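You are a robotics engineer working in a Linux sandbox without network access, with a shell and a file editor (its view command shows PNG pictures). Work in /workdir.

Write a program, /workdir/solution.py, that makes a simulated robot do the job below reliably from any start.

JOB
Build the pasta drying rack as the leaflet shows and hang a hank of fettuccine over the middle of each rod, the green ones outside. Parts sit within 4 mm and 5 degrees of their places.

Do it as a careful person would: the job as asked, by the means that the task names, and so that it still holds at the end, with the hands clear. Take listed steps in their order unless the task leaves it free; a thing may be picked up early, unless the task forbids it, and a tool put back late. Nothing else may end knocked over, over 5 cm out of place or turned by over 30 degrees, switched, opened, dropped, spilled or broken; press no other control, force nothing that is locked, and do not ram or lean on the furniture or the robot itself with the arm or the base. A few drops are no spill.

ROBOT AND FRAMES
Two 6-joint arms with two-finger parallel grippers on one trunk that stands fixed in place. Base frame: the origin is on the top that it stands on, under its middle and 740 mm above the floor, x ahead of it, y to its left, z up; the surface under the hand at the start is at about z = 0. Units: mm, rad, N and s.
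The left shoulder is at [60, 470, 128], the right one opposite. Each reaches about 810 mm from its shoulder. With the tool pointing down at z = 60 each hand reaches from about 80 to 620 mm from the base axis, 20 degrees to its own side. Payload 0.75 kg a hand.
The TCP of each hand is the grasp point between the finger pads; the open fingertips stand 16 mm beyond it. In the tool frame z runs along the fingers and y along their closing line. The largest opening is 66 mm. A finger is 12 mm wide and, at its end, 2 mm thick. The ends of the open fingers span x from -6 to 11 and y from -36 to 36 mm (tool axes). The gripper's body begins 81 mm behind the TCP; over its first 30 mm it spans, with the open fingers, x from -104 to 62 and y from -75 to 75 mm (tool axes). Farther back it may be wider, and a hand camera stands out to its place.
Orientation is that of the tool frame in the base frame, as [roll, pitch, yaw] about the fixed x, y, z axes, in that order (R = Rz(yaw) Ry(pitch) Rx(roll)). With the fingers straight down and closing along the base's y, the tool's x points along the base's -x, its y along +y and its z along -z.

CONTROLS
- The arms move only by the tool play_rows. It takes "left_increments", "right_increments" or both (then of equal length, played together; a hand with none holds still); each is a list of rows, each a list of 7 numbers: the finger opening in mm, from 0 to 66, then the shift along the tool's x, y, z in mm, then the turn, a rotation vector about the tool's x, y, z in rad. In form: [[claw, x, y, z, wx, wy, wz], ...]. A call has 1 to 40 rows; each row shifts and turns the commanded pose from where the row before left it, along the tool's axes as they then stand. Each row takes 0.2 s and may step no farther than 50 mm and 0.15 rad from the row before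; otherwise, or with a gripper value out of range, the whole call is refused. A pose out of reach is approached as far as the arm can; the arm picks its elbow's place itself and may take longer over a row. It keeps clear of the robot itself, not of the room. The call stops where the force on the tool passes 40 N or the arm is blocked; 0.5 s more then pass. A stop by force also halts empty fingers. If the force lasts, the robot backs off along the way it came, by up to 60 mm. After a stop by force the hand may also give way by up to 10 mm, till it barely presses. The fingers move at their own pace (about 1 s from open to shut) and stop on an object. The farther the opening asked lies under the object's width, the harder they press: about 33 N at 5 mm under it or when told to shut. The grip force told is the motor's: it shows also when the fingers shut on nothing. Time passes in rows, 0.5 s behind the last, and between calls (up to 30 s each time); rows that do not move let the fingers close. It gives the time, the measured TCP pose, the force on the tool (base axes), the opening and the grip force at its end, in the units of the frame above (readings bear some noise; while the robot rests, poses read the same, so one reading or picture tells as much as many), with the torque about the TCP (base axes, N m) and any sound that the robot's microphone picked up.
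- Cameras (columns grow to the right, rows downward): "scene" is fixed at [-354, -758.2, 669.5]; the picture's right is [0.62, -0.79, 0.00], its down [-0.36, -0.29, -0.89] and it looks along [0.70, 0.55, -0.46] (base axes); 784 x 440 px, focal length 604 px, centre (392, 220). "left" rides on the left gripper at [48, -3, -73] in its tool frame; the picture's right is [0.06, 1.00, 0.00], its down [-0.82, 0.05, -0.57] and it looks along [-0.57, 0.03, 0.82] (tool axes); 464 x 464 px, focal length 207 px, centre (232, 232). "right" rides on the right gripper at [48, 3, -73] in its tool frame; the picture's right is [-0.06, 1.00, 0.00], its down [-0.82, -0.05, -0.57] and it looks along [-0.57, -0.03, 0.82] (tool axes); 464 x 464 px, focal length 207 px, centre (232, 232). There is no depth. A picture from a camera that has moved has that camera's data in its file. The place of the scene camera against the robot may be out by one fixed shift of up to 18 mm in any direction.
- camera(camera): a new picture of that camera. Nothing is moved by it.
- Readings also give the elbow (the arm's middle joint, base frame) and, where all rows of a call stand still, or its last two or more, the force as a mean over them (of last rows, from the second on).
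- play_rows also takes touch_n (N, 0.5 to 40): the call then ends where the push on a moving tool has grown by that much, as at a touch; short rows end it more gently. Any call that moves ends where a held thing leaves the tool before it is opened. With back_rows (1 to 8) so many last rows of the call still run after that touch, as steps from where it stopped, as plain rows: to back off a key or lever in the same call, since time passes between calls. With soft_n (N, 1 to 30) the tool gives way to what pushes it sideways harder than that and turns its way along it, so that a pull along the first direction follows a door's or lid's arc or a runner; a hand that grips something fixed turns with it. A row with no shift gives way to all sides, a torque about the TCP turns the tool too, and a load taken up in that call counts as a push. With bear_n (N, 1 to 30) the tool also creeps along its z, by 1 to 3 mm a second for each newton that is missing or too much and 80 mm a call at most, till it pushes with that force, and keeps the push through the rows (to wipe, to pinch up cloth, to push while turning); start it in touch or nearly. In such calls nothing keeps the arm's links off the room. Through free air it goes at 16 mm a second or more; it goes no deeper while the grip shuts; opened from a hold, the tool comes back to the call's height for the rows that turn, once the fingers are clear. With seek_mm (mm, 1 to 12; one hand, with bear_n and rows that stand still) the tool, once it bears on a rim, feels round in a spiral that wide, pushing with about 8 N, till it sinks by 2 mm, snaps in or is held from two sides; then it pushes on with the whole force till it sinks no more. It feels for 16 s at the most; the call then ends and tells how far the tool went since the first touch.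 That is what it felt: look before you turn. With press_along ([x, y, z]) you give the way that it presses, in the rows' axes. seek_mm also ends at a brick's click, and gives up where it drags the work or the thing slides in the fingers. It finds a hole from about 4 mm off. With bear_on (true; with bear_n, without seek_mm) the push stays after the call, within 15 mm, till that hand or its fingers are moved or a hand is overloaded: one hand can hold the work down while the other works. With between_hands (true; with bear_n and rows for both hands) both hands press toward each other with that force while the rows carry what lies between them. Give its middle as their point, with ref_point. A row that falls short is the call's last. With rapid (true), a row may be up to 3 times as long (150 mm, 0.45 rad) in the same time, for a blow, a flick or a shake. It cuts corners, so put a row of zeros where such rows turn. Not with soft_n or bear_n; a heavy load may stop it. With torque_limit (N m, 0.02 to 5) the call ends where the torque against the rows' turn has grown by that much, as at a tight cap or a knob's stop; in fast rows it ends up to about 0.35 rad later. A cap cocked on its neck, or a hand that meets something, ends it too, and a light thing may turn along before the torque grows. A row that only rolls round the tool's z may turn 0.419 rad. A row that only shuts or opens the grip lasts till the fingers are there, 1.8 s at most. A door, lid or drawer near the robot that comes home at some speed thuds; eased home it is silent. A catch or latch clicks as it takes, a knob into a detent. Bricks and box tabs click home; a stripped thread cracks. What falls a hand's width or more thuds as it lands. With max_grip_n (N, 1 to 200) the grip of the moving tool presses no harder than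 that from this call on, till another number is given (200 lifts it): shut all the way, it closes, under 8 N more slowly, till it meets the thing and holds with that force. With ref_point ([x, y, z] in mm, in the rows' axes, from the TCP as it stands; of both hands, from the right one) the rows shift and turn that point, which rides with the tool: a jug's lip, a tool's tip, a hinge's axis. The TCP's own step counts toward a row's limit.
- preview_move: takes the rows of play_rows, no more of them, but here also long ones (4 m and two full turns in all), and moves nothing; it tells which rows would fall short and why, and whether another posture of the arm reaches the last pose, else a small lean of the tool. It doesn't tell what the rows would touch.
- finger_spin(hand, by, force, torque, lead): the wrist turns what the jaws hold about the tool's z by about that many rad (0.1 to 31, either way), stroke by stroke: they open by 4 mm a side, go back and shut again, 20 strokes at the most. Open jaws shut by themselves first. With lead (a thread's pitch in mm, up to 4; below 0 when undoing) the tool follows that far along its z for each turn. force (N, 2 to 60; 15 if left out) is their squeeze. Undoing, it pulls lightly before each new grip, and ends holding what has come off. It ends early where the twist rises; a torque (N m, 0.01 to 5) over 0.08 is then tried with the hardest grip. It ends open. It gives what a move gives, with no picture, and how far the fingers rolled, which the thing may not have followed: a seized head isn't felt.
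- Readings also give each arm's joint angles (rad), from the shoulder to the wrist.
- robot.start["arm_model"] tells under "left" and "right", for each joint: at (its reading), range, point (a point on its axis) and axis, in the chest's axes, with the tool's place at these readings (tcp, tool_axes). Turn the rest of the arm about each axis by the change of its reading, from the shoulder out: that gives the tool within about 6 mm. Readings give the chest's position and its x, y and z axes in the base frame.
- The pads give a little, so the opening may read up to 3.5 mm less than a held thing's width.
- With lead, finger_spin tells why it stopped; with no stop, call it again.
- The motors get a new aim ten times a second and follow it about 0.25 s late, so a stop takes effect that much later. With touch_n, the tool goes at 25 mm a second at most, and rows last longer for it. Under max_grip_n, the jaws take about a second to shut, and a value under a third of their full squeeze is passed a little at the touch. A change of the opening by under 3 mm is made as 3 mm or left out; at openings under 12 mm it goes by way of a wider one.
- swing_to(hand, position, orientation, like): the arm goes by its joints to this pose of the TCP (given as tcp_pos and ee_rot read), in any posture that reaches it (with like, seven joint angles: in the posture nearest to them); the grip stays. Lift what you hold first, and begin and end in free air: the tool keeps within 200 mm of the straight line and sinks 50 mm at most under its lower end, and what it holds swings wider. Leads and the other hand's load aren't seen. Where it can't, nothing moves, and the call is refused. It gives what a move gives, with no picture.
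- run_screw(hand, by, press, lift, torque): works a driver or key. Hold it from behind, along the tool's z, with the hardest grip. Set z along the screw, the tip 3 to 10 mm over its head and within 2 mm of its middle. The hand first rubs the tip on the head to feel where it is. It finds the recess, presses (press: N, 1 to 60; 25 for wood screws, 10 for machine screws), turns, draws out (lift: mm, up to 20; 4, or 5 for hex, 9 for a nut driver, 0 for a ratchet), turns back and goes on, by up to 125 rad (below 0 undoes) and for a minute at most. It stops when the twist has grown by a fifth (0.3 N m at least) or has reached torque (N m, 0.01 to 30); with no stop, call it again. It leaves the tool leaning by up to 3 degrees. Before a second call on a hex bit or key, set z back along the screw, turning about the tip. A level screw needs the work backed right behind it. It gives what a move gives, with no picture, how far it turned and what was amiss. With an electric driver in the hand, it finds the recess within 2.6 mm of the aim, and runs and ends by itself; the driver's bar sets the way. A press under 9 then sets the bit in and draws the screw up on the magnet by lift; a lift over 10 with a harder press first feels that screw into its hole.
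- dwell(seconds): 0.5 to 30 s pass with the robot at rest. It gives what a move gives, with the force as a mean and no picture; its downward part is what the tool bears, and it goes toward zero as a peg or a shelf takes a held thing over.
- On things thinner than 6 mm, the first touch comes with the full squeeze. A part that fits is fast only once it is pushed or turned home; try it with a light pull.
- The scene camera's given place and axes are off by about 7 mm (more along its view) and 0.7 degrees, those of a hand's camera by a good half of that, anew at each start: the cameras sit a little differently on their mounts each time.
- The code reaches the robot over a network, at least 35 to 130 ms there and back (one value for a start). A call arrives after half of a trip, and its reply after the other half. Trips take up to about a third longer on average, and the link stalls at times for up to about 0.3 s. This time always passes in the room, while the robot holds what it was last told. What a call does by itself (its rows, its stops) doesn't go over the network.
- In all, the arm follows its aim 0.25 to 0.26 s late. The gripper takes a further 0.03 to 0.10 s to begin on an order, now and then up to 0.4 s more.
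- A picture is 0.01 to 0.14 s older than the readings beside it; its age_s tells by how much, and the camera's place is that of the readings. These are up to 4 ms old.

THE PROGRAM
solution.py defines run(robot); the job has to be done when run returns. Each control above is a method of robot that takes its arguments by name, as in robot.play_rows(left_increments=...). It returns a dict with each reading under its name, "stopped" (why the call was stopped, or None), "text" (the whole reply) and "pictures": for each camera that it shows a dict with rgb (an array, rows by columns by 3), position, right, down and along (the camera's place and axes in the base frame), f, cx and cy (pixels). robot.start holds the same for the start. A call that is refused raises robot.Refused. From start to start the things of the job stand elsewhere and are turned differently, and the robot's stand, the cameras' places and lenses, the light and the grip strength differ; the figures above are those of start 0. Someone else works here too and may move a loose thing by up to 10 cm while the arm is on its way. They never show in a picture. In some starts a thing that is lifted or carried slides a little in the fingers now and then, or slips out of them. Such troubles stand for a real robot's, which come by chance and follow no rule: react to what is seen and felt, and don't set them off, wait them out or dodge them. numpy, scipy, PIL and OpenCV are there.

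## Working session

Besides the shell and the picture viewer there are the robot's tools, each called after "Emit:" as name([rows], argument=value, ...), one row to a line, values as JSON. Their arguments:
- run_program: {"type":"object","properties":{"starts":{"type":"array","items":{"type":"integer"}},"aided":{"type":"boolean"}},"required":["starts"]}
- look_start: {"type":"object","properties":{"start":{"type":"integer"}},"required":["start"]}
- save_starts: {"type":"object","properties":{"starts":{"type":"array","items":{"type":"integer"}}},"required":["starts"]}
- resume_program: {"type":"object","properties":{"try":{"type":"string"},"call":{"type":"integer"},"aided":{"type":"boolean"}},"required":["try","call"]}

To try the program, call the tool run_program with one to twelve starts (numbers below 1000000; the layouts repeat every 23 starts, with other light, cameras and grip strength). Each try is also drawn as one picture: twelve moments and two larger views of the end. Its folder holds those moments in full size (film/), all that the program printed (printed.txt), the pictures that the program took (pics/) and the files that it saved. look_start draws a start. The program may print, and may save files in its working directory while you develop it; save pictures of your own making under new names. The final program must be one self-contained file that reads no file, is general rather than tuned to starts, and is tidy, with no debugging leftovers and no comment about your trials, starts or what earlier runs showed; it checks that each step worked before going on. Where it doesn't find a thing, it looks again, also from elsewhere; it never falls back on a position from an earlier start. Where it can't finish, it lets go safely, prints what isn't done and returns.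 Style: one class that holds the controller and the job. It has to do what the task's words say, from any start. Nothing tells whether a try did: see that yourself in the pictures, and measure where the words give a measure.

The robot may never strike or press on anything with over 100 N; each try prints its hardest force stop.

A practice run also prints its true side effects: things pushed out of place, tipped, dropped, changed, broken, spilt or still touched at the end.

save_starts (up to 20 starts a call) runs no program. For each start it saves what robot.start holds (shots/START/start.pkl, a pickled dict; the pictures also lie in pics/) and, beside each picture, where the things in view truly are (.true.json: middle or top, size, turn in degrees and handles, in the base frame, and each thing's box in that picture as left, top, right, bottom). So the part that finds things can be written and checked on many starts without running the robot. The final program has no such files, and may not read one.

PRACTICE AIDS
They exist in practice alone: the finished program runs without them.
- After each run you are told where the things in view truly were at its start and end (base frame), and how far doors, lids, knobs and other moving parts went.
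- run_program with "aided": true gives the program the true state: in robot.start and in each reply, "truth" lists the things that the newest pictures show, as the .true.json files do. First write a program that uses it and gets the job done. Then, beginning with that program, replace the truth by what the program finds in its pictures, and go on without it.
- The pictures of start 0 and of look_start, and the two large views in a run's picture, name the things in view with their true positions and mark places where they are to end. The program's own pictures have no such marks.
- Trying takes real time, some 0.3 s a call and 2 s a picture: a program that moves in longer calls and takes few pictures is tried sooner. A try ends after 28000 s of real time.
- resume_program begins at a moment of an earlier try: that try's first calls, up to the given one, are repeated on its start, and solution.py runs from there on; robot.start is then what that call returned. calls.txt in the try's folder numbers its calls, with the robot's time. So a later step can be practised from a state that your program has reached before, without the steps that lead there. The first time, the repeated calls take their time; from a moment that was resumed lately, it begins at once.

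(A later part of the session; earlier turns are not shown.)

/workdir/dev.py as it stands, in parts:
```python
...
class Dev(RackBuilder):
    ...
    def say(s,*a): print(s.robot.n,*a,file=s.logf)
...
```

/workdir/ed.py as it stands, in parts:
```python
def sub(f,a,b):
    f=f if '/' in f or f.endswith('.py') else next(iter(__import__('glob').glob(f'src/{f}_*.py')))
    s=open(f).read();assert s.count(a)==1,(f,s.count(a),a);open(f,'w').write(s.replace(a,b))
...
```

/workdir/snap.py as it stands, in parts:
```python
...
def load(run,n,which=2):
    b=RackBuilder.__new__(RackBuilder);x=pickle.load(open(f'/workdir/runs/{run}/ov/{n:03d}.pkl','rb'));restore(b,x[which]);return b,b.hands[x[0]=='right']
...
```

```bash
cd /workdir && cat dev.py summ.py snap.py mo.py raw.py jd.py ed.py
```

```text
"development harness: logging, truth, overlays"
import sys,pickle,time,copy,os
sys.path.insert(0,'/workdir')
from rack import *
import rack
np.set_printoptions(precision=2,suppress=True,linewidth=200)
KIND={'drying rack base':'base','rack post':'post','notched arm':'bar','drying rod':'rod','egg fettuccine hank':'yellow hank','spinach fettuccine hank':'green hank','pasta tray':'pasta tray','rod tray':'rod tray'}
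class Tap:
    def __init__(s,robot): s.r=robot;s.start=robot.start;s.n=0;s.log=[];s.last=robot.start;s.Refused=robot.Refused;s.t=0
    def __getattr__(s,name):
        f=getattr(s.r,name)
        def call(**k):
            r=f(**k);s.n+=1;s.last=r;s.t=r.get('time',s.t)
            s.log.append((s.n,name,k,{a:b for a,b in r.items() if a not in('pictures',)}))
            if r.get('stopped') or 'sound' in r['text'] or 'thud' in r['text']: print('  !!',s.n,name,r.get('stopped'),[l for l in r['text'].split('\n') if 'sound' in l or 'thud' in l])
            return r
        return call
def overlay(b,view,hand,rgb,z=2):
    im=cv2.resize((255*(rgb/255.)**.8).astype(np.uint8),None,fx=z,fy=z,interpolation=cv2.INTER_CUBIC)
    for part,fit in view.fits:
        if fit is None: continue
        M=inverse(view.eye.pose)@b.where(part);U=(project(view,apply(M,fit.points))+.5)*z-.5
        for u,a in zip(U,fit.agree): cv2.circle(im,(int(round(u[0]*16)),int(round(u[1]*16))),14,(0,255,255) if a>.5 else (255,0,0),-1,cv2.LINE_AA,4)
        cv2.putText(im,'%.2f'%fit.quality,tuple(U.mean(0).astype(int).tolist()),0,.5,(255,255,255),1)
    return im
def snapshot(b):
    memo={id(m):k for k,m in MODELS.items()};memo[id(b.robot)]=0
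    return copy.deepcopy({k:v for k,v in vars(b).items() if k not in('robot','snaps','verbose','logf','survey','todo')},memo)
def restore(b,s):
    vars(b).update(copy.deepcopy(s))
    for p in b.parts: p.shape=MODELS[p.kind]
def describe(s):
    U=s.pose@s.grip.tool
    return f"{s.hand.name[0]} w{s.grip.width} l{np.degrees(np.arccos(-U[2,2])):.0f}{'f' if U[2,0]>.01 else ''} c{s.cost:.1f}+{s.crowding:.1f} at {s.pose[:3,3].round()}"
def ypr(T): return '(%.0f,%.0f,%.0f y%.0f t%.0f)'%(*T[:3,3],np.degrees(np.arctan2(T[1,0],T[0,0])),np.degrees(tilt_of(T)))
class Dev(RackBuilder):
    def __init__(s,robot): s.logf=open('log.txt','w',1);super().__init__(Tap(robot))
    def say(s,*a): print(s.robot.n,*a,file=s.logf)
    def look(s,hand,*a,**k):
        snap=snapshot(s);v=super().look(hand,*a,**k);n=s.robot.n
        os.makedirs('ov',exist_ok=True);cv2.imwrite(f'ov/{n:03d}.jpg',overlay(s,v,hand,s.robot.last['pictures'][hand.name]['rgb'])[...,::-1],[1,88])
        pickle.dump((hand.name,snap,snapshot(s)),open(f'ov/{n:03d}.pkl','wb'))
        s.say(f'  look {hand.name[0]}',' '.join(f"{p.kind[:2]}{'*' if p.holder else ''}{int(f.quality*100)}/{f.count}" for p,f in v.fits if f and f.count>=12))
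        s.note_truth();return v
    def note_truth(s):
        seen=s.robot.__dict__.setdefault('seen',[])
        for t in s.robot.last.get('truth',[]):
            c=np.array(t['centre'],float)
            if not any(n==t['name'] and norm(c-d)<2.5 for n,d in seen):
                if not any(h.load and KIND.get(t['name'])==h.load.kind and norm(s.where(h.load)[:3,3]-c)<9 for h in s.hands) and s.steps:
                    s.say('     truth',t['name'],t['centre'],t['yaw'],t['tilt'])
                seen.append((t['name'],c))
    def judge(s):
        T={}
        for c in('scene','left','right'):
            for t in s.robot.camera(camera=c).get('truth',[]): T[t['name'],tuple(t['centre'])]=t
        base=[t for t in T.values() if t['name']=='drying rack base']
        if not base: return
        B=pose(rot_z(base[0]['yaw']*DEG),base[0]['centre']);out=[]
        homes={'post':[(95,0,89)],'bar':[(95,0,170)],'rod':[(0,30,177),(0,80,177)],'yellow hank':[(0,30,131)],'green hank':[(0,80,131)]}
        for t in sorted(T.values(),key=lambda t:t['name']):
            k=KIND.get(t['name'])
            if k in homes:
                p=np.abs(apply(inverse(B),np.array(t['centre'],float)));a=(t['yaw']-base[0]['yaw']+45)%90-45
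                out.append('%s%.0f/%d/%d'%(k[:2],min(norm(p-h) for h in homes[k]),abs(a),t['tilt']*(k!='rod')))
        print('JUDGE',*out);s.say('JUDGE',*out)
    def carry(s,hand,T,*a,**k):
        m=super().carry(hand,T,*a,**k);D=inverse(s.seat_pose(s.target))@s.where(hand.load);tips=FITS[hand.load.kind].tips
        s.say('  at',*(apply(D,tips)-tips).round(1),'miss',m.mean(0).round(1),'F',np.round(s.robot.last[hand.name+'_ft_force']));return m
    def adjust(s,seat): s.say('ADJUST',(twist_between(s.seat_pose(seat),s.where(seat.part))*[1,1,1,57,57,57]).round(1));print(s.robot.n,'adjust',seat.kind);super().adjust(seat)
    def pick(s,st):
        s.say('PICK',st.part.kind,describe(st),'t',s.robot.t,'cpu %.0f'%time.process_time());super().pick(st)
        s.say('held',st.hand.width,(twist_between(inverse(st.grip.tool),st.part.pose)*[1,1,1,57,57,57]).round(1))
    def insert(s,st): s.say('INSERT' if st.seat is s.target else 'STAGE-IN-SEAT',describe(st),'swing',(st.swing/DEG).round());super().insert(st)
    def leave_seated(s,h,seat,w):
        part=h.load;super().leave_seated(h,seat,w)
        s.say('END',(twist_between(s.seat_pose(seat),s.where(part))*[1,1,1,57,57,57]).round(1),ypr(s.where(part)))
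    def set_down(s,st): s.say('SETDOWN',describe(st),ypr(st.pose));print(s.robot.n,'setdown',st.hand.load.kind);super().set_down(st)
    def find(s,p): s.say('FIND',p.kind,ypr(s.where(p)));print(s.robot.n,'find',p.kind);super().find(p);s.say('found',ypr(s.where(p)))
    def inspect(s,h,seats):
        r=super().inspect(h,seats)
        s.say('INSPECT',*[(twist_between(s.seat_pose(t),s.where(t.part))*[1,1,1,57,57,57]).round(1) if t.part else 'redo' for t in seats])
        if any(t.part is None for t in seats): print(s.robot.n,'redo')
        return r
    def recognise(s,p,views,reach):
        r=super().recognise(p,views,reach);f=LAST[0];s.say('  recognise',p.kind,reach,r,'%.2f/%.2f'%(f.merit,f.quality),ypr(f.pose));return r
    def survey(s,*a):
        super().survey(*a)
        s.say('SURVEY',*[p.kind[:2]+ypr(s.where(p))+'L'*p.lost for p in s.parts])
    def attempt(s,action,*a):
        def f(*a):
            try: return action(*a)
            except Trouble as e: s.say('TROUBLE',e);print(s.robot.n,end=' ');raise
        return super().attempt(f,*a)
    def save(s): pickle.dump((s.robot.log,{}),open('dev.pkl','wb'));s.say('DONE t',s.robot.t,'cpu %.0f'%time.process_time())
    @classmethod
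    def resume(c,robot,run,call):
        s=c.__new__(c);s.robot=Tap(robot);s.robot.n=call;s.logf=open('log.txt','w',1)
        restore(s,pickle.load(open(f'/workdir/runs/{run}/ov/{call:03d}.pkl','rb'))[2]);s.survey=lambda *a:None
        return s
LAST=[None]
def _keep(f):
    def g(*a,**k): LAST[0]=f(*a,**k);return LAST[0]
    return g
rack.search=_keep(rack.search)
_st=rack.search_tray
def _st2(*a):
    f=_st(*a);print('  tray',f.kind,'%.2f %.2f'%(f.merit,f.kit),ypr(f.pose),file=open('log2.txt','a'));return f
rack.search_tray=_st2
def guarded(b,job):
    import traceback
    try: job(b)
    except Exception: traceback.print_exc(file=sys.stdout)
    b.save()
def full(b): b.run();b.judge()
def down(az,lean,p): return pose(rot_z(az*DEG)@rot_y((180-lean)*DEG),p)
def extra(r): return ' | '.join(l for l in r['text'].split('\n') if not l.startswith(('time','left_','right_','chest','left j','right j')))
def pics(run):
    "call number -> picture dict"
    import glob,json
    from PIL import Image
    log,snaps=pickle.load(open(f'/workdir/runs/{run}/dev.pkl','rb'))
    fs=[f for f in sorted(glob.glob(f'/workdir/runs/{run}/pics/*.png')) if '/000_' not in f]
    ns=[n for n,name,k,r in log if name=='camera'][-len(fs):]
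    class P(dict):
        def __missing__(s,n):
            f=fs[ns.index(n)];return dict(json.load(open(f[:-3]+'json')),rgb=np.array(Image.open(f).convert('RGB')))
    return P(),log,snaps
class Faulty(Dev):
    "lets go of chosen parts on purpose, to practise the recovery"
    plans=[]
    def __init__(s,robot):
        super().__init__(robot);n=os.path.getsize('/workdir/counter');open('/workdir/counter','a').write('x')
        s.todo=list(s.plans[n%len(s.plans)]);print('plan',s.todo)
    def fault(s,when,hand):
        f=(when,hand.load.kind)
        if f in s.todo:
            s.todo.remove(f);s.say('FAULT',f);print(s.robot.n,'FAULT',f);hand.claw=hand.grip.width+5
            s.robot.play_rows(**{hand.name+'_increments':[[float(hand.claw),0,0,0,0,0,0]]});s.set_fingers(hand,0.0)
    def pick(s,st): super().pick(st);s.fault('lift',st.hand)
    def bring(s,place): super().bring(place);s.fault('over',place.hand)
    def inspect(s,h,seats):
        if len(seats)>4:
            for i,seat in enumerate(s.steps[2]):
                if ('adjust',i) in s.todo: s.todo.remove(('adjust',i));s.adjust(seat);return True
        return super().inspect(h,seats)
import sys,re,glob
for f in sorted(glob.glob(f'runs/{sys.argv[1]}_*/log.txt'),key=lambda f:int(re.findall(r'start(\d+)',f)[0])):
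    out=[];cur=None
    for l in open(f):
        w=l.split()
        if len(w)<2: continue
        if w[1]=='PICK': kind=w[2][:2];n=0
        elif w[1] in('INSERT','STAGE-IN-SEAT'): cur=f"{kind}:{w[2]}{w[3]}{w[4]}";n0=int(w[0]);n=0;hs=[]
        elif w[1]=='look' and cur: hs.append(w[2])
        elif w[1]=='END' and cur:
            e=[float(x) for x in re.findall(r'-?[\d.]+',l.split('[')[1].split(']')[0])]
            out.append(f"{cur}/{int(w[0])-n0}c/{sum(x*x for x in e[:3])**.5:.0f}"+(f"({e[0]:.0f})" if abs(e[0])>2.5 else ''));cur=None
        elif w[1]=='TROUBLE': out.append('T!');cur=None
        elif w[1]=='SETDOWN': out.append('down')
        elif w[1]=='FIND': out.append('find')
    s=' '.join(out);s=re.sub(r'(T! find ){3,}','T!find... ',s)
    print(re.findall(r'start(\d+)',f)[0],s)
from dev import *
def load(run,n,which=2):
    b=RackBuilder.__new__(RackBuilder);x=pickle.load(open(f'/workdir/runs/{run}/ov/{n:03d}.pkl','rb'));restore(b,x[which]);return b,b.hands[x[0]=='right']
if __name__=='__main__':
  for n in sys.argv[2:]:
    for w in (1,2):
        b,h=load(sys.argv[1],int(n),w)
        print(n,w,*[p.kind[:2]+ypr(b.where(p))+'L'*p.lost for p in b.parts][:7],(h.errors[0]/DEG).round(1))
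import cv2,numpy as np,sys
run=sys.argv[1];ns=list(map(int,sys.argv[2:]));c=3 if len(ns)>4 else 2;s=1800//3 if c==3 else 800
ims=[cv2.putText(cv2.resize(cv2.imread(f'runs/{run}/ov/{n:03d}.jpg'),(s,s),interpolation=cv2.INTER_AREA),str(n),(5,s-10),0,.8,(0,0,255),2) for n in ns]
while len(ims)%c: ims.append(0*ims[0])
cv2.imwrite('v/a.jpg',np.vstack([np.hstack(ims[i:i+c]) for i in range(0,len(ims),c)]))
import sys,glob
from mont import mont
run=sys.argv[1];a,b=map(int,sys.argv[2:4]);step=int(sys.argv[4]) if len(sys.argv)>4 else 1
L=[l.split() for l in open(f'runs/{run}/calls.txt')]
cams=[int(l[0]) for l in L if l[-1]=='camera']
fs=[f for f in sorted(glob.glob(f'runs/{run}/pics/*.png')) if '/000_' not in f]
print(len(cams),len(fs));cams=cams[-len(fs):]
sel=[(f,n) for f,n in zip(fs,cams) if a<=n<=b][::step]
mont([f for f,n in sel],8,(240,240),'v/a.jpg',[f'{n}{f[-8]}' for f,n in sel])
"lines: start bx by yaw | posts | bars | rods | yellow | green  (x y pairs)"
import sys,numpy as np
H=[[(95,0)],[(95,0)],[(0,30),(0,80)],[(0,30)],[(0,80)]]
for l in sys.stdin:
    if not l.strip(): continue
    g=[np.array(p.split(),float) for p in l.split('|')];s,bx,by,a=g[0];a=np.radians(a);R=np.array([[np.cos(a),np.sin(a)],[-np.sin(a),np.cos(a)]])
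    P=[(p.reshape(-1,2)-[bx,by])@R.T for p in g[1:]]
    E=[[min(np.linalg.norm(np.abs(q)-h) for h in hs) for q in p] for p,hs in zip(P,H)]
    onrod=[np.linalg.norm(P[2]-q,axis=1).min() for q in np.vstack(P[3:])]
    print(int(s),*[n+' '+' '.join('%.1f'%e for e in es)+' |' for n,es in zip(('post','bar','rod','yellow','green','hank-rod'),E+[onrod])],'max %.1f'%max(sum(E,onrod)))
def sub(f,a,b):
    f=f if '/' in f or f.endswith('.py') else next(iter(__import__('glob').glob(f'src/{f}_*.py')))
    s=open(f).read();assert s.count(a)==1,(f,s.count(a),a);open(f,'w').write(s.replace(a,b))
def between(f,a,e,b):
    "replaces from the start of a to the start of e"
    f=f if '/' in f or f.endswith('.py') else next(iter(__import__('glob').glob(f'src/{f}_*.py')))
    s=open(f).read();i=s.index(a);j=s.index(e,i+1) if e else len(s);open(f,'w').write(s[:i]+b+s[j:])
```

```bash
cd /workdir && python3 - <<'E'
from ed import sub
sub('dev.py',"s.say('     truth',t['name'],t['centre'],t['yaw'],t['tilt'])","s.say('     truth',t['name'],t['centre'],t.get('yaw'),t.get('tilt'))")
E
python3 summ.py 030; for s in 115 116 117 118 119 120; do echo == $s; cat runs/030_start$s/printed.txt | cut -c1-200 | head -40; done
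```

```text
115 po:rw22l61/21c/0 po:lw22l45/21c/1 ba:rw24l2/19c/1 ba:rw47l30/19c/1 ro:lw12l60/16c/1 ro:lw12l45/16c/2 ro:lw12l30/15c/1 ro:lw12l34f/16c/1 ye:rw22l14/25c/2 ye:rw22l29/24c/3(-3) gr:rw22l15/26c/1 gr:rw22l18/26c/1
116 find po:lw22l43/20c/1 po:lw22l31/21c/1 ba:rw24l15/19c/1 ba:rw47l30/19c/1 ro:lw12l30/16c/1 ro:lw12l15/15c/1 ro:lw12l30f/15c/2 T! ro:lw12l14/35c/0 ye:rw22l18/28c/0 ye:rw22l14/27c/1 gr:rw50l31f/28c/1 gr:rw22l17/25c/1
117 po:lw22l60/20c/1 po:lw22l44/21c/0 T! find ba:rw47l30/19c/1 ba:rw47l15/22c/1 T! find ro:lw12l61/18c/1 ro:lw12l33/17c/2 ro:lw12l41f/17c/3 ro:lw12l45f/15c/1 T! find ye:rw22l30/41c/1 ye:rw22l29/26c/1 gr:rw22l32/24c/1 gr:rw22l15/26c/1
118 po:rw22l45/20c/0 po:lw22l45/22c/0 ba:rw47l16/20c/0 ba:rw47l16/18c/0 T! find T! find ro:lw12l60/16c/4(-3) ro:rw12l14/18c/1 ro:lw12l30/16c/1 ro:lw12l33/16c/2 ro:lw12l22/16c/0 T! find T! T! ye:rw22l1/27c/2 ye:rw22l1/26c/1 gr:rw22l1/26c/1 gr:rw22l16/28c/2
119 find po:lw22l45/20c/1 po:lw22l46/20c/0 ba:rw47l30/18c/1 ba:rw47l15/18c/1 T! find ro:lw12l15/19c/1 ro:lw12l21/16c/0 ro:lw12l30f/16c/2 T! ro:lw12l58f/15c/0 T! find
120 T!find... T! T! T! po:rw22l31/21c/0 T!find... T! T!find... T! T!find... T! T!find... T! T!
== 115
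plan [('lift', 'post'), ('adjust', 0), ('adjust', 2)]
45 FAULT ('lift', 'post')
316 adjust yellow hank
407 adjust rod
430 adjust rod
457 adjust yellow hank
The rack is built and the pasta hangs on it.
JUDGE ro0/0/0 ro1/0/0 ro1/0/0 ro2/0/0 ye1/0/0 ye1/0/0 ba0/0/0 ba1/0/0 po0/0/0 po1/0/0 gr1/0/0 gr2/0/0
== 116
plan [('lift', 'post'), ('adjust', 0), ('adjust', 2)]
35 find rod
53 FAULT ('lift', 'post')
  !! 241 play_rows stopped in row 1 (left hand): the force on the tool passed its limit at 50 N (the readings are from after the stop); the commanded pose is now the measured one []
241 Trouble: the left arm was stopped: stopped in row 1 (left hand): the force on the tool passed its limit at 50 N (the readings are from after the stop); the commanded pose is now the measured one
429 adjust rod
451 adjust rod
The rack is built and the pasta hangs on it.
JUDGE ro1/0/0 ro1/0/0 ro0/0/0 ro1/0/0 ye0/0/0 ye0/0/0 ba1/0/0 ba1/1/0 po1/1/0 po1/0/0 gr1/0/0 gr1/0/0
== 117
plan [('lift', 'rod'), ('lift', 'yellow hank'), ('adjust', 1), ('adjust', 3)]
95 Trouble: the bar is not where it was
97 find bar
175 FAULT ('lift', 'rod')
177 Trouble: the rod has left the left hand
181 find rod
307 FAULT ('lift', 'yellow hank')
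309 Trouble: the yellow hank has left the right hand
313 find yellow hank
477 adjust rod
501 adjust rod
The rack is built and the pasta hangs on it.
JUDGE ro1/0/0 ro0/0/0 ro2/0/0 ro2/0/0 ye1/0/0 ye1/0/0 ba1/0/0 ba1/0/0 po1/0/0 po1/0/0 gr1/0/0 gr2/0/0
== 118
plan [('lift', 'rod'), ('lift', 'yellow hank'), ('adjust', 1), ('adjust', 3)]
160 FAULT ('lift', 'rod')
162 Trouble: the rod has left the left hand
166 find rod
173 Trouble: a rod is not to be seen
175 find rod
214 redo
320 FAULT ('lift', 'yellow hank')
322 Trouble: the yellow hank has left the right hand
326 find yellow hank
336 Trouble: the right arm was stopped: out of reach
338 Trouble: the right arm was stopped: out of reach
415 adjust yellow hank
512 adjust rod
536 adjust rod
562 adjust green hank
The rack is built and the pasta hangs on it.
JUDGE ro0/0/0 ro2/0/0 ro1/0/0 ro0/0/0 ye2/0/0 ye1/0/0 ba0/0/0 ba1/0/0 po0/0/0 po0/0/0 gr1/0/0 gr2/0/0
== 119
plan [('lift', 'rod'), ('lift', 'yellow hank'), ('adjust', 1), ('adjust', 3)]
33 find yellow hank
167 FAULT ('lift', 'rod')
169 Trouble: the rod has left the left hand
173 find rod
350 Trouble: the rod does not go into its place
377 FAULT ('lift', 'yellow hank')
379 Trouble: the yellow hank has left the right hand
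383 find yellow hank
Traceback (most recent call last):
  File "/workdir/dev.py", line 112, in guarded
    try: job(b)
         ~~~^^^
  File "/workdir/dev.py", line 115, in full
    def full(b): b.run();b.judge()
                 ~~~~~^^
  File "/workdir/rack.py", line 2003, in run
    self.work()
    ~~~~~~~~~^^
  File "/workdir/rack.py", line 1993, in work
    complete = self.attempt(self.advance)
  File "/workdir/dev.py", line 94, in attempt
    return super().attempt(f,*a)
           ~~~~~~~~~~~~~~~^^^^^^
  File "/workdir/rack.py", line 1984, in attempt
    return action(*arguments) or False
           ~~~~~~^^^^^^^^^^^^
  File "/workdir/dev.py", line 92, in f
    try: return action(*a)
                ~~~~~~^^^^
  File "/workdir/rack.py", line 1950, in advance
    self.find(max(lost, key=lambda part: part.shape.girth))
    ~~~~~~~~~^^^^^^^^^^^^^^^^^^^^^^^^^^^^^^^^^^^^^^^^^^^^^^
  File "/workdir/dev.py", line 79, in find
    def find(s,p): s.say('FIND',p.kind,ypr(s.where(p)));print(s.robot.n,'find',p.kind);super().find(p);s.say('found',ypr(s.where(p)))
                                                                                       ~~~~~~~~~~~~^^^
  File "/workdir/rack.py", line 1408, in find
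    self.overlook(hand, self.where(part)[:3, 3], 170, views)
    ~~~~~~~~~~~~~^^^^^^^^^^^^^^^^^^^^^^^^^^^^^^^^^^^^^^^^^^^
  File "/workdir/rack.py", line 1347, in overlook
== 120
plan [('lift', 'post'), ('adjust', 0), ('adjust', 2)]
43 FAULT ('lift', 'post')
67 Trouble: the post is not where it was
69 find post
82 Trouble: a post is not to be seen
84 find post
91 Trouble: a post is not to be seen
93 find post
100 Trouble: a post is not to be seen
102 find post
109 Trouble: a post is not to be seen
152 Trouble: the left arm cannot reach its aim
174 Trouble: the left arm cannot reach its aim
206 Trouble: there is no post left to take
208 find post
217 Trouble: a post is not to be seen
219 find post
226 Trouble: a post is not to be seen
228 find post
235 Trouble: a post is not to be seen
237 find post
248 Trouble: a post is not to be seen
250 Trouble: there is no post left to take
252 find post
259 Trouble: a post is not to be seen
261 find post
268 Trouble: a post is not to be seen
270 find post
277 Trouble: a post is not to be seen
279 find post
286 Trouble: a post is not to be seen
288 Trouble: there is no post left to take
290 find post
297 Trouble: a post is not to be seen
299 find post
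306 Trouble: a post is not to be seen
308 find post
315 Trouble: a post is not to be seen
317 find post
324 Trouble: a post is not to be seen
```

```bash
cd /workdir && awk '$1>=215 && $1<=262' runs/030_start116/log.txt | cut -c1-220
```

```text
217   look l ro98/27 ro100/39 ro*75/69
217 held 8.4 [-1.6 -0.3  0.3  0.4  3.9 -0.2]
217 INSERT l w12 l30f c0.0+0.0 at [285. -31. 189.] swing [0. 0.]
219   look l ba77/73 pa100/30 ro*75/69 ro92/64 ba92/80 ba84/13 po93/18 gr76/36 gr89/23 ye76/34 ye58/15
220   at [-0.4 -1.4 21.4] [-0.4 -1.1 22. ] miss [-0.4 -1.2 -2.3] F [ 2. -3.  4.]
221   look l ba96/78 pa100/35 ro*85/67 ro98/65 ba91/34 ba80/16 po90/23 gr80/38 gr87/33 ye75/35 ye67/13
222   at [ 0.4 -0.2 19.5] [ 0.4  0.1 19.7] miss [ 0.4 -0.1  1.6] F [ 0. -1.  4.]
223   at [ 0.7 -0.  16. ] [ 0.7  0.4 15.8] miss [ 0.7  0.2 -0.1] F [ 5. -6.  3.]
224   at [ 0.4 -0.   3.6] [ 0.4 -0.1  4.5] miss [ 0.4 -0.1 -0.9] F [ 7. -9.  2.]
225   at [-0.3  0.   0. ] [-0.3  0.1  0.9] miss [-0.3  0.1 -3.5] F [  8. -11.   3.]
226   look l ba97/68 pa99/34 ro*88/61 ro100/57 ba78/24 po88/23 gr75/41 gr92/36 ye91/38
227   at [0.1 0.7 2.7] [0.1 0.4 3.2] miss [ 0.1  0.5 -0.6] F [  8. -11.   2.]
228   at [-0.   0.1 -0.1] [-0.  -0.5 -0.1] miss [-0.  -0.2 -0.1] F [  7. -10.   2.]
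229   look l ba99/66 pa100/35 ro*89/61 ro100/57 ba83/26 po94/21 gr83/41 gr90/35 ye86/38
232   look l ba96/81 ro72/20 pa100/36 ro81/106 ro98/64 ba92/84 ba91/44 po89/20 gr78/36 gr90/24 ye82/29 ye61/17
232 END [-1.   0.   1.2 -0.  -3.   1.1] (284,-31,190 y-7 t3)
232 PICK rod l w12 l4 c0.0+2.1 at [213. 250.  20.] t 379.1 cpu 65
234   look l ro92/25 ro78/102
236   look l ro85/21 ro77/90
241 TROUBLE the left arm was stopped: stopped in row 1 (left hand): the force on the tool passed its limit at 50 N (the readings are from after the stop); the commanded pose is now the measured one
244 PICK rod l w12 l5f c0.0+2.1 at [213. 249.  20.] t 395.9 cpu 66
246   look l ba87/46 ro85/39 ro85/85 po99/45
246      truth drying rod [203.0, 242.0, 19.0] -106.0 14
248   look l ba79/40 ro81/36 ro84/94 po99/22
253   look l ba88/25 ro81/31 ro*81/65 po99/25
253      truth drying rod [202.0, 241.0, 57.0] -106.0 18
253 held 10.5 [ 1.  -0.2  1.1 -0.6 -0.4 -0. ]
253 INSERT l w12 l14 c0.0+0.1 at [293.  27. 189.] swing [0. 0.]
256   look l ba96/65 ro96/15 pa99/51 ro*81/68 ro93/62 ro98/69 ro100/74 ba84/102 ba89/14 gr48/15 gr87/35 ye94/23
256      truth drying rod [303.0, 24.0, 228.0] -7.0 7
257   at [ 1.1  0.3 26.3] [ 1.1  0.3 25.4] miss [1.1 0.3 1.9] F [  8. -12.   4.]
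258   look l ba97/69 ro73/20 pa99/38 ro*83/68 ro96/54 ro100/63 ro100/66 ba90/38 ba84/16 gr80/12 gr82/33 ye98/19 ye60/38
258      truth drying rod [304.0, 25.0, 212.0] -7.0 7
259   at [-0.  -0.7 18.9] [-0.   0.2 18.3] miss [-0.  -0.2  0.6] F [  8. -12.   3.]
260   at [-0.2 -0.1 16.4] [-0.2  0.5 15.8] miss [-0.2  0.2  0.1] F [  7. -11.   4.]
261   at [0.3 0.2 8.3] [ 0.3 -0.2  8.2] miss [0.3 0.  3.2] F [ 6. -9.  4.]
262   at [0.3 0.3 7.7] [ 0.3 -0.3  7.6] miss [0.3 0.  3.6] F [ 5. -9.  5.]
```

```bash
cd /workdir && python3 - <<'E'
from dev import *
log,_=pickle.load(open('runs/030_start116/dev.pkl','rb'))
for n,name,k,r in log:
    if 232<=n<=253 and name=='play_rows':
        rows=k.get('left_increments') or k.get('right_increments')
        print(n,len(rows),np.round(np.sum(rows,0)[1:],2),rows[0][0],r['left_tcp_pos'],r['left_ft_force'],r['left_gripper_width'],r['left_joint angles'],r['stopped'])
E
grep -n "rod" runs/030_start116/log.txt | grep -v look | head -40; python3 mo.py 030_start116 234 236 246 248
```

```text
233 20 [-74.41 208.42 119.08  -0.39  -0.36  -1.58] 28.0 [214.4, 244.6, 78.5] [0.8, -0.7, 3.9] 28.3 [0.909, -0.105, 0.0, 2.22, 0.096, 1.087, 2.295] None
235 6 [-0.37  0.42 29.06 -0.   -0.   -0.01] 28.0 [211.5, 245.6, 49.3] [0.7, 0.0, 3.4] 28.3 [0.916, -0.045, 0.0, 2.272, 0.098, 0.986, 2.311] None
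237 2 [-1.27 -1.03 22.51 -0.   -0.   -0.  ] 28.0 [211.3, 246.4, 28.6] [0.8, 1.9, 12.0] 28.6 [0.916, 0.0, 0.0, 2.304, 0.101, 0.906, 2.304] None
238 1 [-0.1   0.59  1.7  -0.   -0.    0.  ] 28.0 [211.4, 246.4, 28.5] [1.8, 2.1, 20.5] 28.8 [0.916, -0.002, 0.0, 2.306, 0.101, 0.901, 2.302] None
239 1 [-0.1   0.67  1.62 -0.   -0.   -0.  ] 28.0 [211.5, 246.3, 28.5] [1.5, 1.6, 21.9] 29.0 [0.916, -0.003, 0.0, 2.307, 0.101, 0.897, 2.302] None
240 1 [-0.17  0.75  1.6  -0.   -0.   -0.  ] 28.0 [211.6, 246.2, 28.4] [-0.1, 5.2, 26.7] 29.0 [0.915, -0.003, 0.0, 2.307, 0.108, 0.897, 2.29] None
241 1 [0. 0. 0. 0. 0. 0.] 0.0 [204.6, 246.3, 29.3] [0.6, -0.1, 2.5] 18.5 [0.93, -0.009, 0.0, 2.313, 0.115, 0.913, 2.293] stopped in row 1 (left hand): the force on the tool passed its limit at 50 N (the readings are from after the stop); the commanded pose is now the measured one
242 1 [0. 0. 0. 0. 0. 0.] 28.0 [204.7, 246.4, 29.3] [-2.3, 2.9, 0.6] 28.3 [0.93, -0.009, 0.0, 2.313, 0.113, 0.911, 2.293] None
243 7 [  7.41   1.16 -52.21   0.01   0.02   0.01] 28.0 [206.0, 241.7, 75.0] [0.7, -1.4, -6.3] 28.3 [0.929, -0.101, 0.0, 2.231, 0.113, 1.08, 2.297] None
244 7 [-24.1   -2.48 -44.22  -0.     0.     0.01] 54.0 [206.2, 241.5, 76.1] [0.6, -0.6, -5.5] 28.3 [0.929, -0.103, 0.0, 2.229, 0.113, 1.082, 2.299] None
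245 27 [-5.06  3.07  0.49 -0.01 -0.    3.13] 28.0 [215.8, 242.9, 78.9] [-2.7, 3.0, 0.3] 28.3 [0.908, -0.096, 0.0, 2.211, 0.096, 1.091, -0.845] None
247 6 [  2.13 -12.21  33.56   0.     0.08   0.09] 28.0 [203.9, 245.1, 49.8] [0.7, -1.2, 3.5] 28.3 [0.977, -0.037, 0.0, 2.257, 0.038, 1.025, -0.843] None
249 2 [ 2.1   0.58 22.58  0.   -0.   -0.01] 28.0 [202.5, 249.0, 27.8] [-0.2, -1.8, 3.2] 28.3 [0.974, 0.009, 0.0, 2.297, 0.038, 0.946, -0.843] None
250 1 [-1.31 -1.35  0.85  0.    0.    0.  ] 28.0 [202.4, 249.0, 27.0] [2.1, -0.7, 2.8] 28.3 [0.972, 0.009, 0.0, 2.3, 0.044, 0.939, -0.843] None
251 1 [0. 0. 0. 0. 0. 0.] 0.0 [199.9, 249.0, 26.0] [-1.6, 1.9, 4.6] 10.7 [0.979, 0.012, 0.0, 2.3, 0.044, 0.942, -0.843] None
252 7 [ -2.1   -2.87 -47.16  -0.01  -0.02   0.02] 0.0 [199.8, 247.5, 65.7] [0.9, -0.8, -6.7] 10.5 [0.979, -0.079, 0.0, 2.243, 0.047, 1.089, -0.846] None
8:13   recognise rod 0 False 0.53/0.43 (226,254,27 y-94 t3)
9:13   recognise rod 0 True 1.17/0.77 (274,251,23 y-90 t3)
10:13   recognise rod 0 True 1.15/0.75 (317,252,23 y-90 t5)
11:13   recognise rod 0 True 1.14/0.74 (360,251,23 y-91 t1)
14:13   recognise rod tray 0 True 1.26/0.86 (325,252,10 y-90 t1)
34:35 FIND rod (230,250,22 y-90 t0)
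38:41   recognise rod 130 True 1.12/0.83 (213,245,19 y79 t7)
41:45   recognise rod 15 True 1.16/0.88 (212,245,21 y-101 t2)
132:161 PICK rod l w12 l0 c0.0+0.3 at [358. 246.  22.] t 271.1 cpu 50
151:185 PICK rod l w12 l0 c0.0+0.4 at [271. 247.  22.] t 310.0 cpu 57
170:209 PICK rod l w12 l4f c0.0+1.0 at [315. 246.  20.] t 348.4 cpu 62
189:232 PICK rod l w12 l4 c0.0+2.1 at [213. 250.  20.] t 379.1 cpu 65
193:244 PICK rod l w12 l5f c0.0+2.1 at [213. 249.  20.] t 395.9 cpu 66
195:246      truth drying rod [203.0, 242.0, 19.0] -106.0 14
198:253      truth drying rod [202.0, 241.0, 57.0] -106.0 18
202:256      truth drying rod [303.0, 24.0, 228.0] -7.0 7
205:258      truth drying rod [304.0, 25.0, 212.0] -7.0 7
211:263      truth drying rod [304.0, 25.0, 194.0] -8.0 7
218:269      truth drying rod [302.0, 76.0, 187.0] 172.0 24
234:287      truth drying rod [294.0, 27.0, 189.0] -7.0 0
358:429 PICK rod r w12 l15 c6.3+0.0 at [277. -80. 189.] t 622.5 cpu 88
363:438      truth drying rod [286.0, -35.0, 190.0] 172.0 23
377:451 PICK rod l w12 l15 c6.8+0.0 at [292.  28. 189.] t 649.8 cpu 91
```

View /workdir/v/a.jpg

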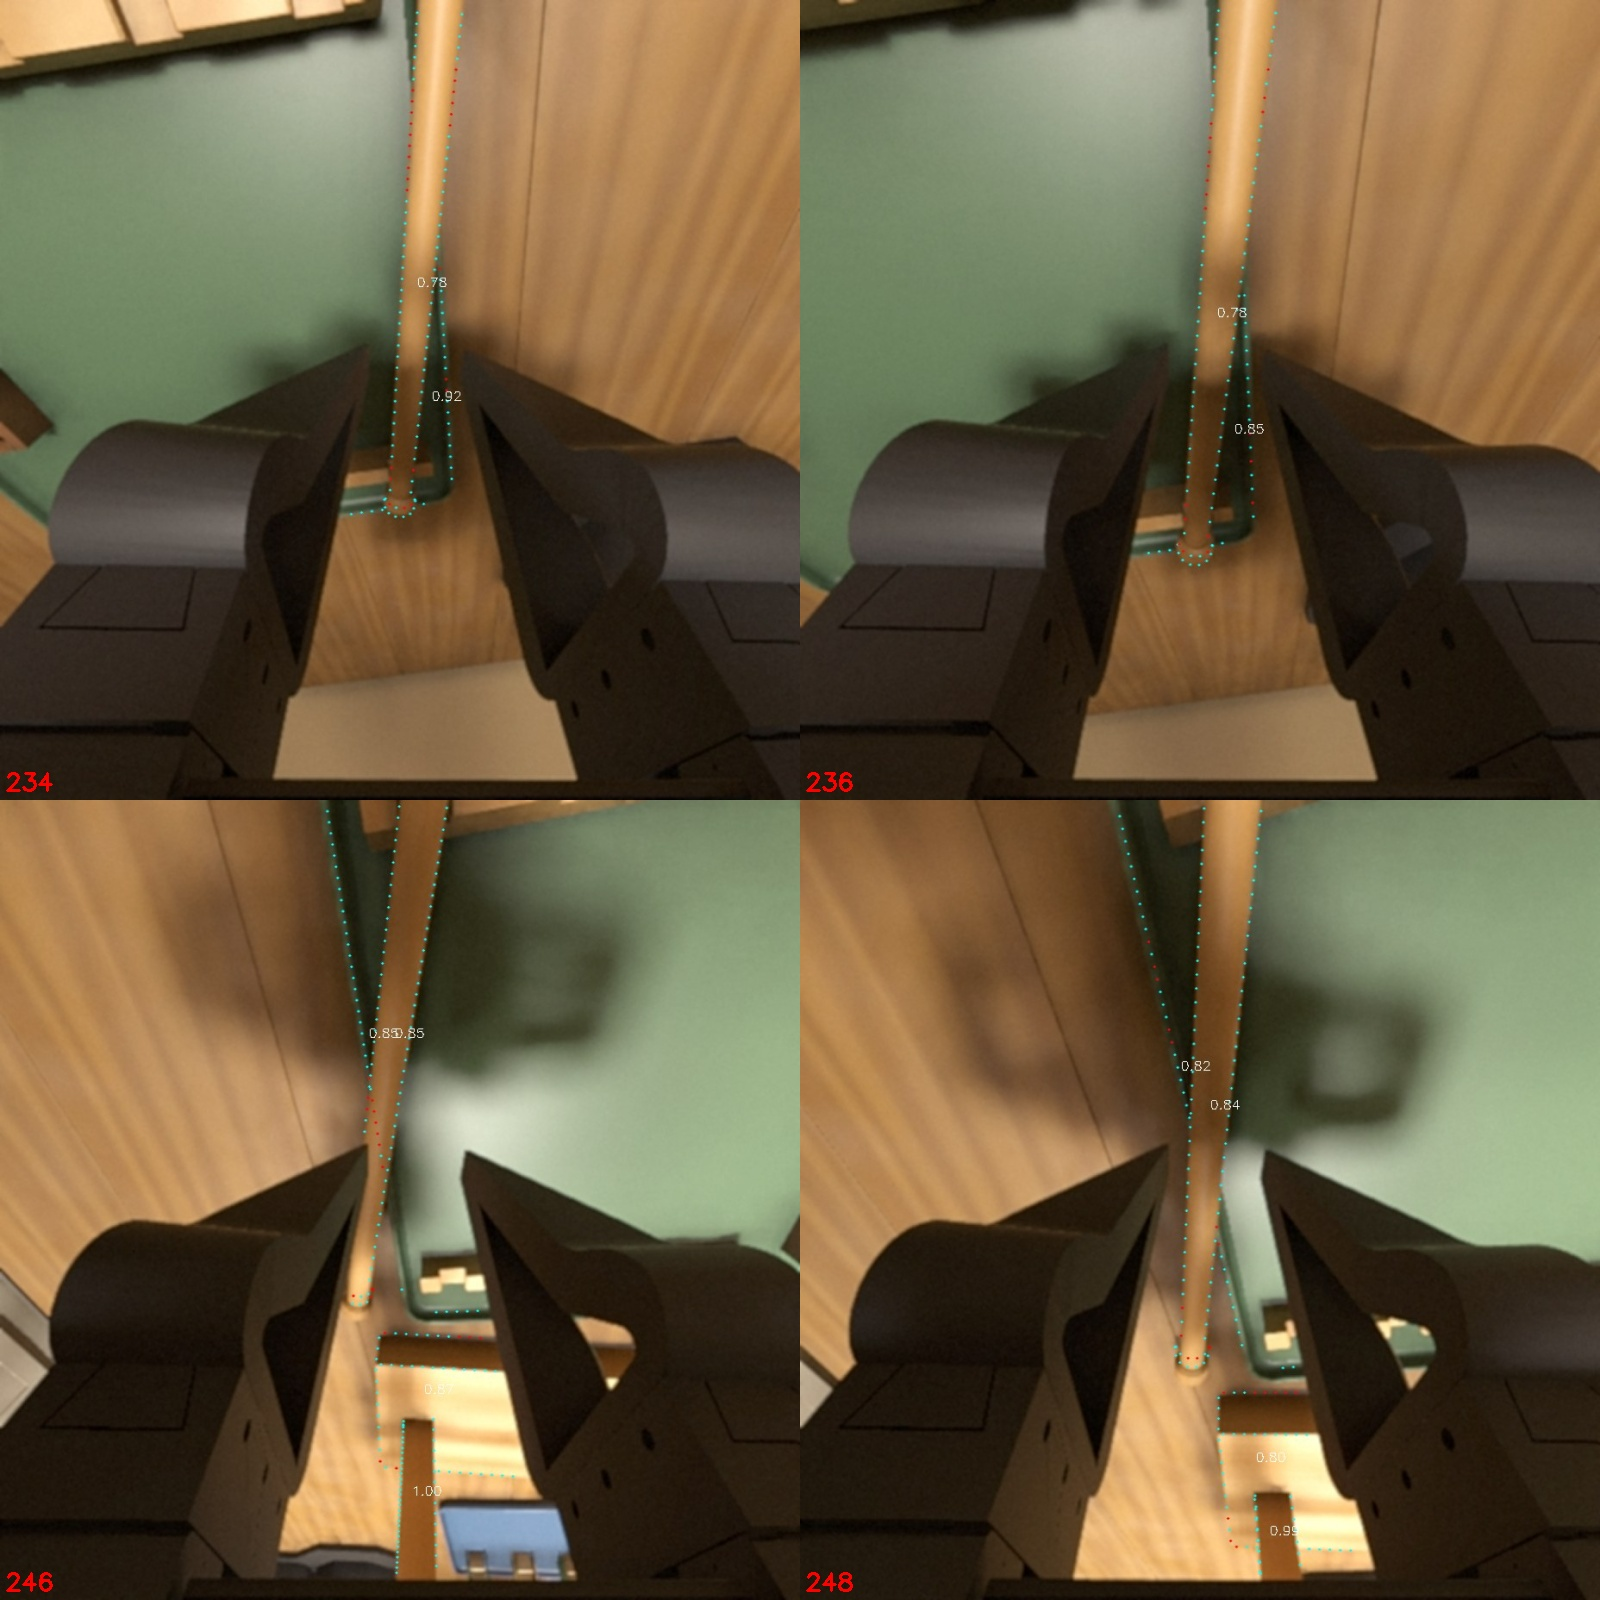

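```bash
cd /workdir && awk '$1>=33 && $1<=112' runs/030_start120/log.txt | cut -c1-200; python3 mo.py 030_start120 43 47 49 50 59 67
```

```text
33   look l ro100/29 ro65/19 ro68/15
35   look l ro100/42 ro70/25 ro82/48 ro86/62 po86/73
35 SURVEY ro(326,247,11 y-90 t0) ro(231,246,22 y-90 t0) ro(274,246,23 y-90 t0) ro(317,246,21 y-90 t1) ro(361,246,22 y-90 t1) po(418,266,101 y-91 t0) po(418,172,102 y-91 t1) pa(327,-318,12 y-87 t0) ba(
35 PICK post r w22 l76 c0.6+0.0 at [418. 172. 102.] t 85.0 cpu 23
37   look r ro99/24 ro90/33 ro87/53 ro91/55 ro85/46 po96/102
39   look r ro94/17 ro89/20 ro85/34 ro87/43 ro90/45 po91/96
43   look r ro97/18 ro73/19 ro88/17 ro87/20 po*94/75
43 held 21.0 [-0.5 -0.1  0.   0.1 -0.7  0.1]
43 FAULT ('lift', 'post')
45 INSERT r w22 l76 c0.4+0.0 at [214. -21. 101.] swing [0. 0.]
47   look r ro94/21 ro43/48 ro79/53 ro84/59 ro71/64 po95/65 po*9/75
47      truth rack post [221.0, -45.0, 115.0] -80.0 26
49   look l ba90/63 pa93/21 ba72/62 ba72/35 gr95/13 ye90/18 po*23/132
50   at [ 0.1 11.8 47.4] miss [ 1.2 10.6 14.7] F [ 2.  6. 12.]
51   look r ro97/23 ro83/47 ro62/33 po*2/76
52   look l ba90/63 pa86/21 ba75/63 ba73/35 gr95/12 ye91/18 po*16/129
53   at [-1.6 12.7 46.8] miss [-0.8 11.9 18.8] F [ 0.  8. 16.]
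54   at [-2.9 10.2 46.5] miss [-2.2  9.5 19.7] F [-3.  6. 19.]
55   at [-2.2  8.1 45.9] miss [-1.5  7.4 20.3] F [-6.  4. 22.]
56   at [-2.7  9.3 33.3] miss [-1.6  8.2 15.6] F [-3.  7. 20.]
57   at [-1.6  5.7 30.8] miss [-6.3 10.5 13.5] F [-6.  5. 18.]
58   at [  4.  -10.4   6.4] miss [ 1.4 -7.9 -6.2] F [ 1.  1. -6.]
59   at [-0.1 -9.8  1.7] miss [-1.2 -8.8 -9.3] F [ 0. -0. -7.]
60   at [ 3.2 -6.4 -3.1] miss [ 3.2 -6.4 -4.6] F [2. 1. 5.]
61   at [ 1.4 -6.4 -7. ] miss [ 1.4 -6.4 -4.5] F [2. 0. 4.]
62   look r ba62/41 ro56/14 ro70/35 ro80/42 ro74/52 po82/15 ro0/29 po*1/74
62      truth rack post [221.0, -55.0, 79.0] -80.0 47
63   look l ba96/45 pa80/21 ba80/63 ba69/35 gr98/12 ye84/17 po*14/115
66   look r ba77/59 ro79/24 ro80/26 ro84/31 ro70/36 po91/12 po11/97 ro73/23
66      truth rack post [220.0, -46.0, 35.0] -157.0 90
67   look l ba57/45 pa69/21 ba79/47 ba63/35 gr98/12 ye87/17 po20/122
67 TROUBLE the post is not where it was
69 FIND post (212,-22,101 y10 t0)
74   look r ba84/125
76   look r ba76/105
78   look r ba82/127
78   recognise post 130 True 1.04/0.70 (312,31,21 y-86 t101)
80   look r ba85/155 ro72/20 po67/29
82   look r ba78/111 ro93/47 pa100/19 ro78/23 ro81/20 ro93/28 ba92/40 po98/41 po28/38 ro79/34
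82   recognise post 15 False 0.78/0.52 (321,37,13 y-83 t101)
82 TROUBLE a post is not to be seen
84 FIND post (310,29,21 y-84 t100)
87   look l ba78/142 ro100/49 ro68/15 ro73/21 ro77/31 ba86/38
89   look l ba91/148 ro99/42 ro70/29 ro71/21 ro69/15 ro78/14
91   look l ba69/144 ro99/45 ro72/21 ro80/51 ro87/66 ro87/60 ba88/46 ba90/30 po80/28
91   recognise post 200 False 0.68/0.46 (153,-18,13 y-179 t89)
91 TROUBLE a post is not to be seen
93 FIND post (310,28,21 y-84 t101)
96   look r ba81/138 ro99/44 ro87/30 ro85/30 ro88/26 ro96/24 po97/42
98   look r ba86/155 ro97/41 ro99/22 ro92/22 ro87/24 ro80/18
100   look r ba81/137 le100/23 ba97/29
100   recognise post 270 False 0.84/0.54 (313,30,22 y-85 t99)
100 TROUBLE a post is not to be seen
102 FIND post (310,29,21 y-84 t101)
105   look l ba80/138 ro100/38 ro62/12 ro49/13 ro65/17 ba92/58
107   look l ba92/148 ro99/42 ro72/29 ro71/21 ro68/15 ro84/14
109   look l ba69/143 ro99/44 ro67/20 ro80/51 ro85/65 ro88/59 ba87/48 ba84/31 po81/27
109   recognise post 340 False 0.85/0.45 (-31,-270,31 y-23 t99)
109 TROUBLE a post is not to be seen
111 PICK post l w22 l30 c0.3+0.0 at [418. 267. 101.] t 247.8 cpu 46[ WARN:0@0.028] global loadsave.cpp:275 findDecoder imread_('runs/030_start120/ov/050.jpg'): can't open/read file: check file path/integrity
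Traceback (most recent call last):
  File "/workdir/mo.py", line 3, in <module>
    ims=[cv2.putText(cv2.resize(cv2.imread(f'runs/{run}/ov/{n:03d}.jpg'),(s,s),interpolation=cv2.INTER_AREA),str(n),(5,s-10),0,.8,(0,0,255),2) for n in ns]
                     ~~~~~~~~~~^^^^^^^^^^^^^^^^^^^^^^^^^^^^^^^^^^^^^^^^^^^^^^^^^^^^^^^^^^^^^^^^^^^^^^^^^^^^^
cv2.error: OpenCV(4.12.0) /io/opencv/modules/imgproc/src/resize.cpp:4208: error: (-215:Assertion failed) !ssize.empty() in function 'resize'
```

View /workdir/v/a.jpg

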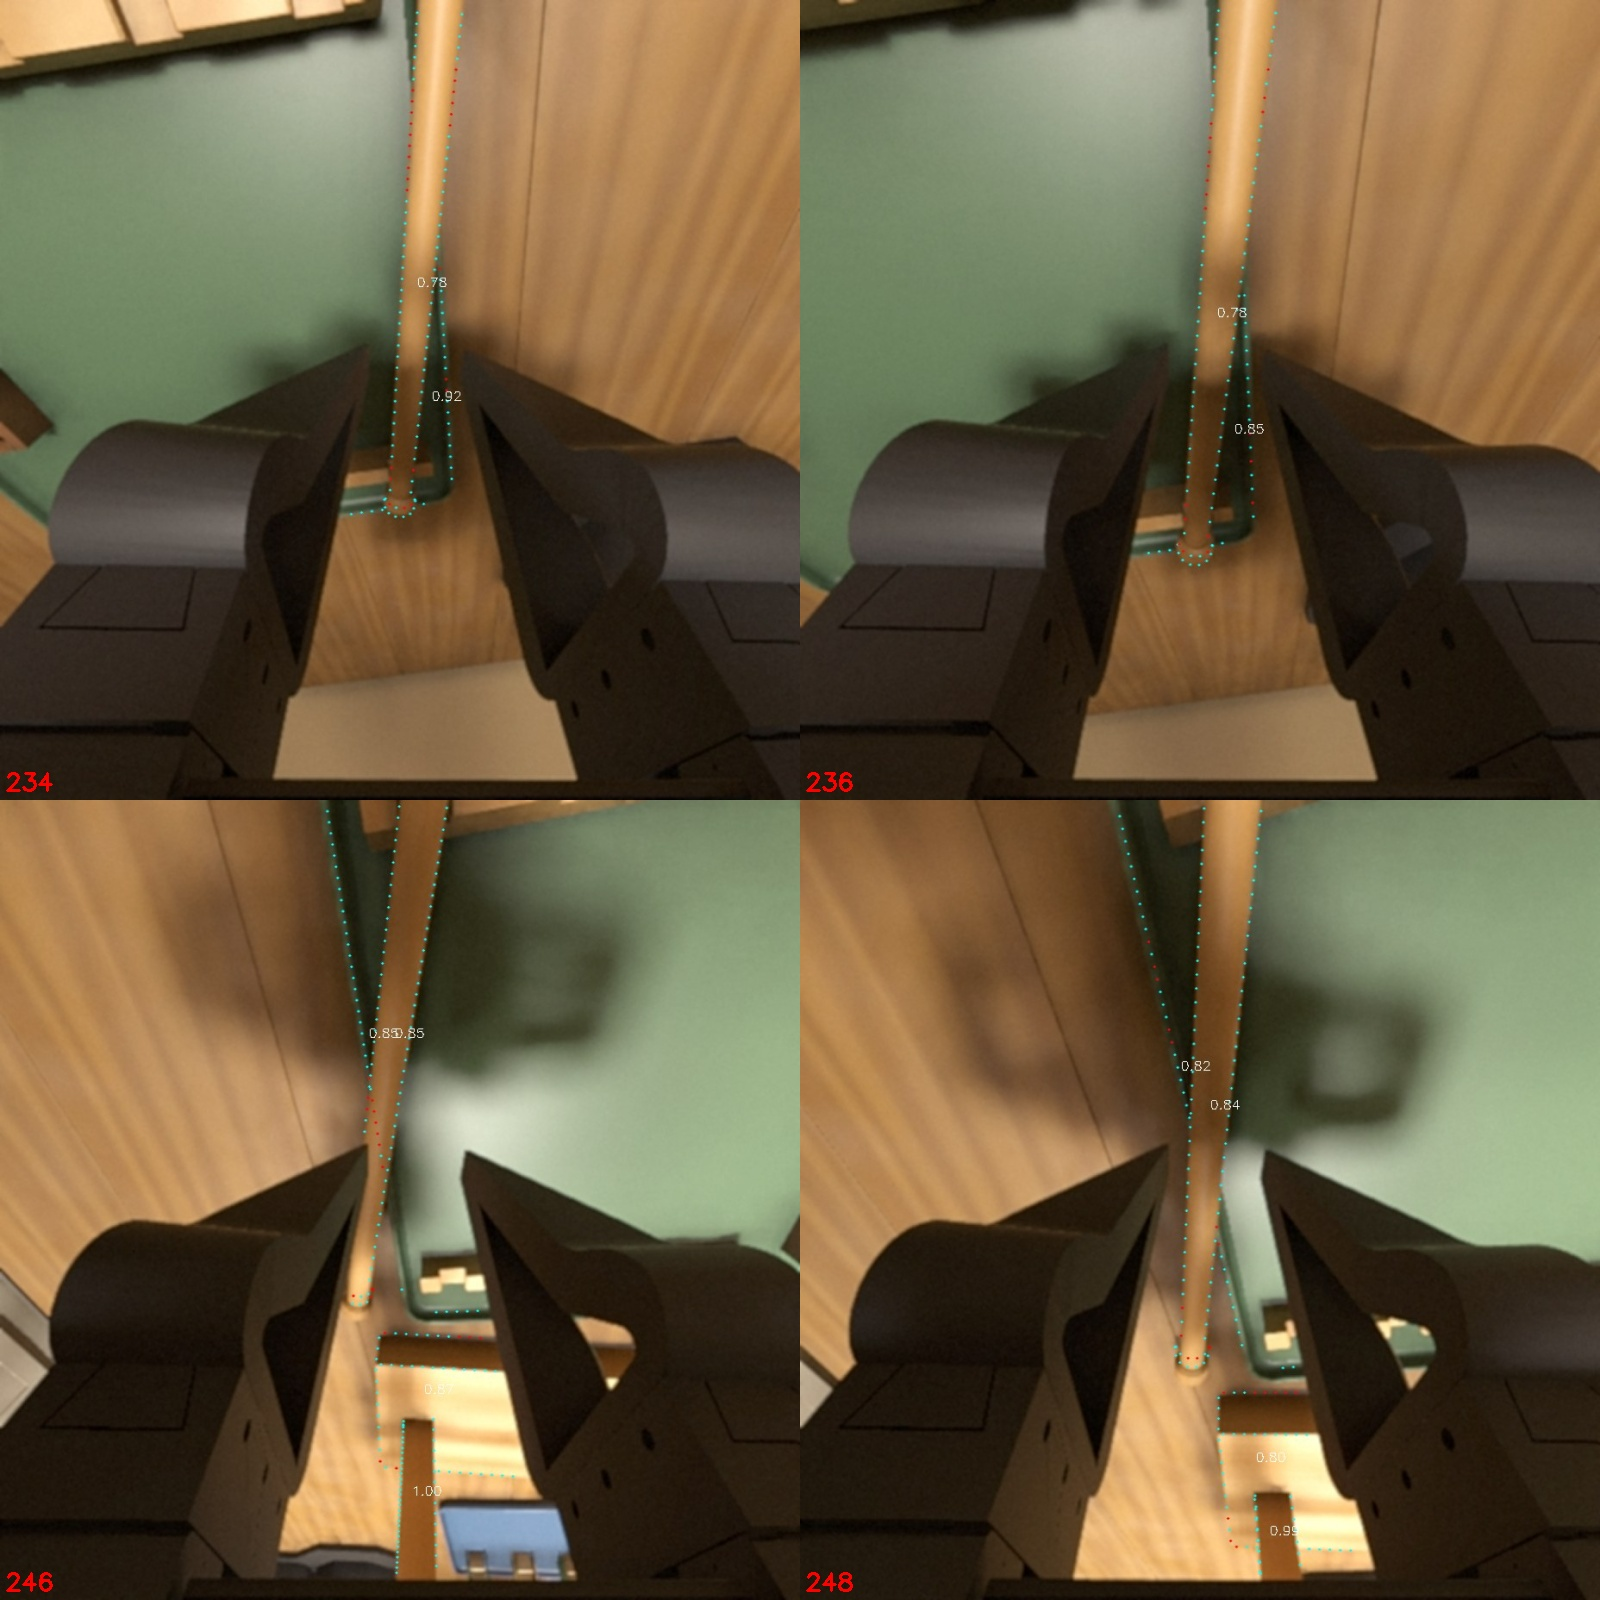

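```bash
cd /workdir && python3 mo.py 030_start120 43 47 49 76 89 96 && python3 -c "
import cv2;im=cv2.imread('v/a.jpg');cv2.imwrite('v/a.jpg',cv2.resize(im,None,fx=.8,fy=.8,interpolation=cv2.INTER_AREA))"
```

```text
(no output)
```

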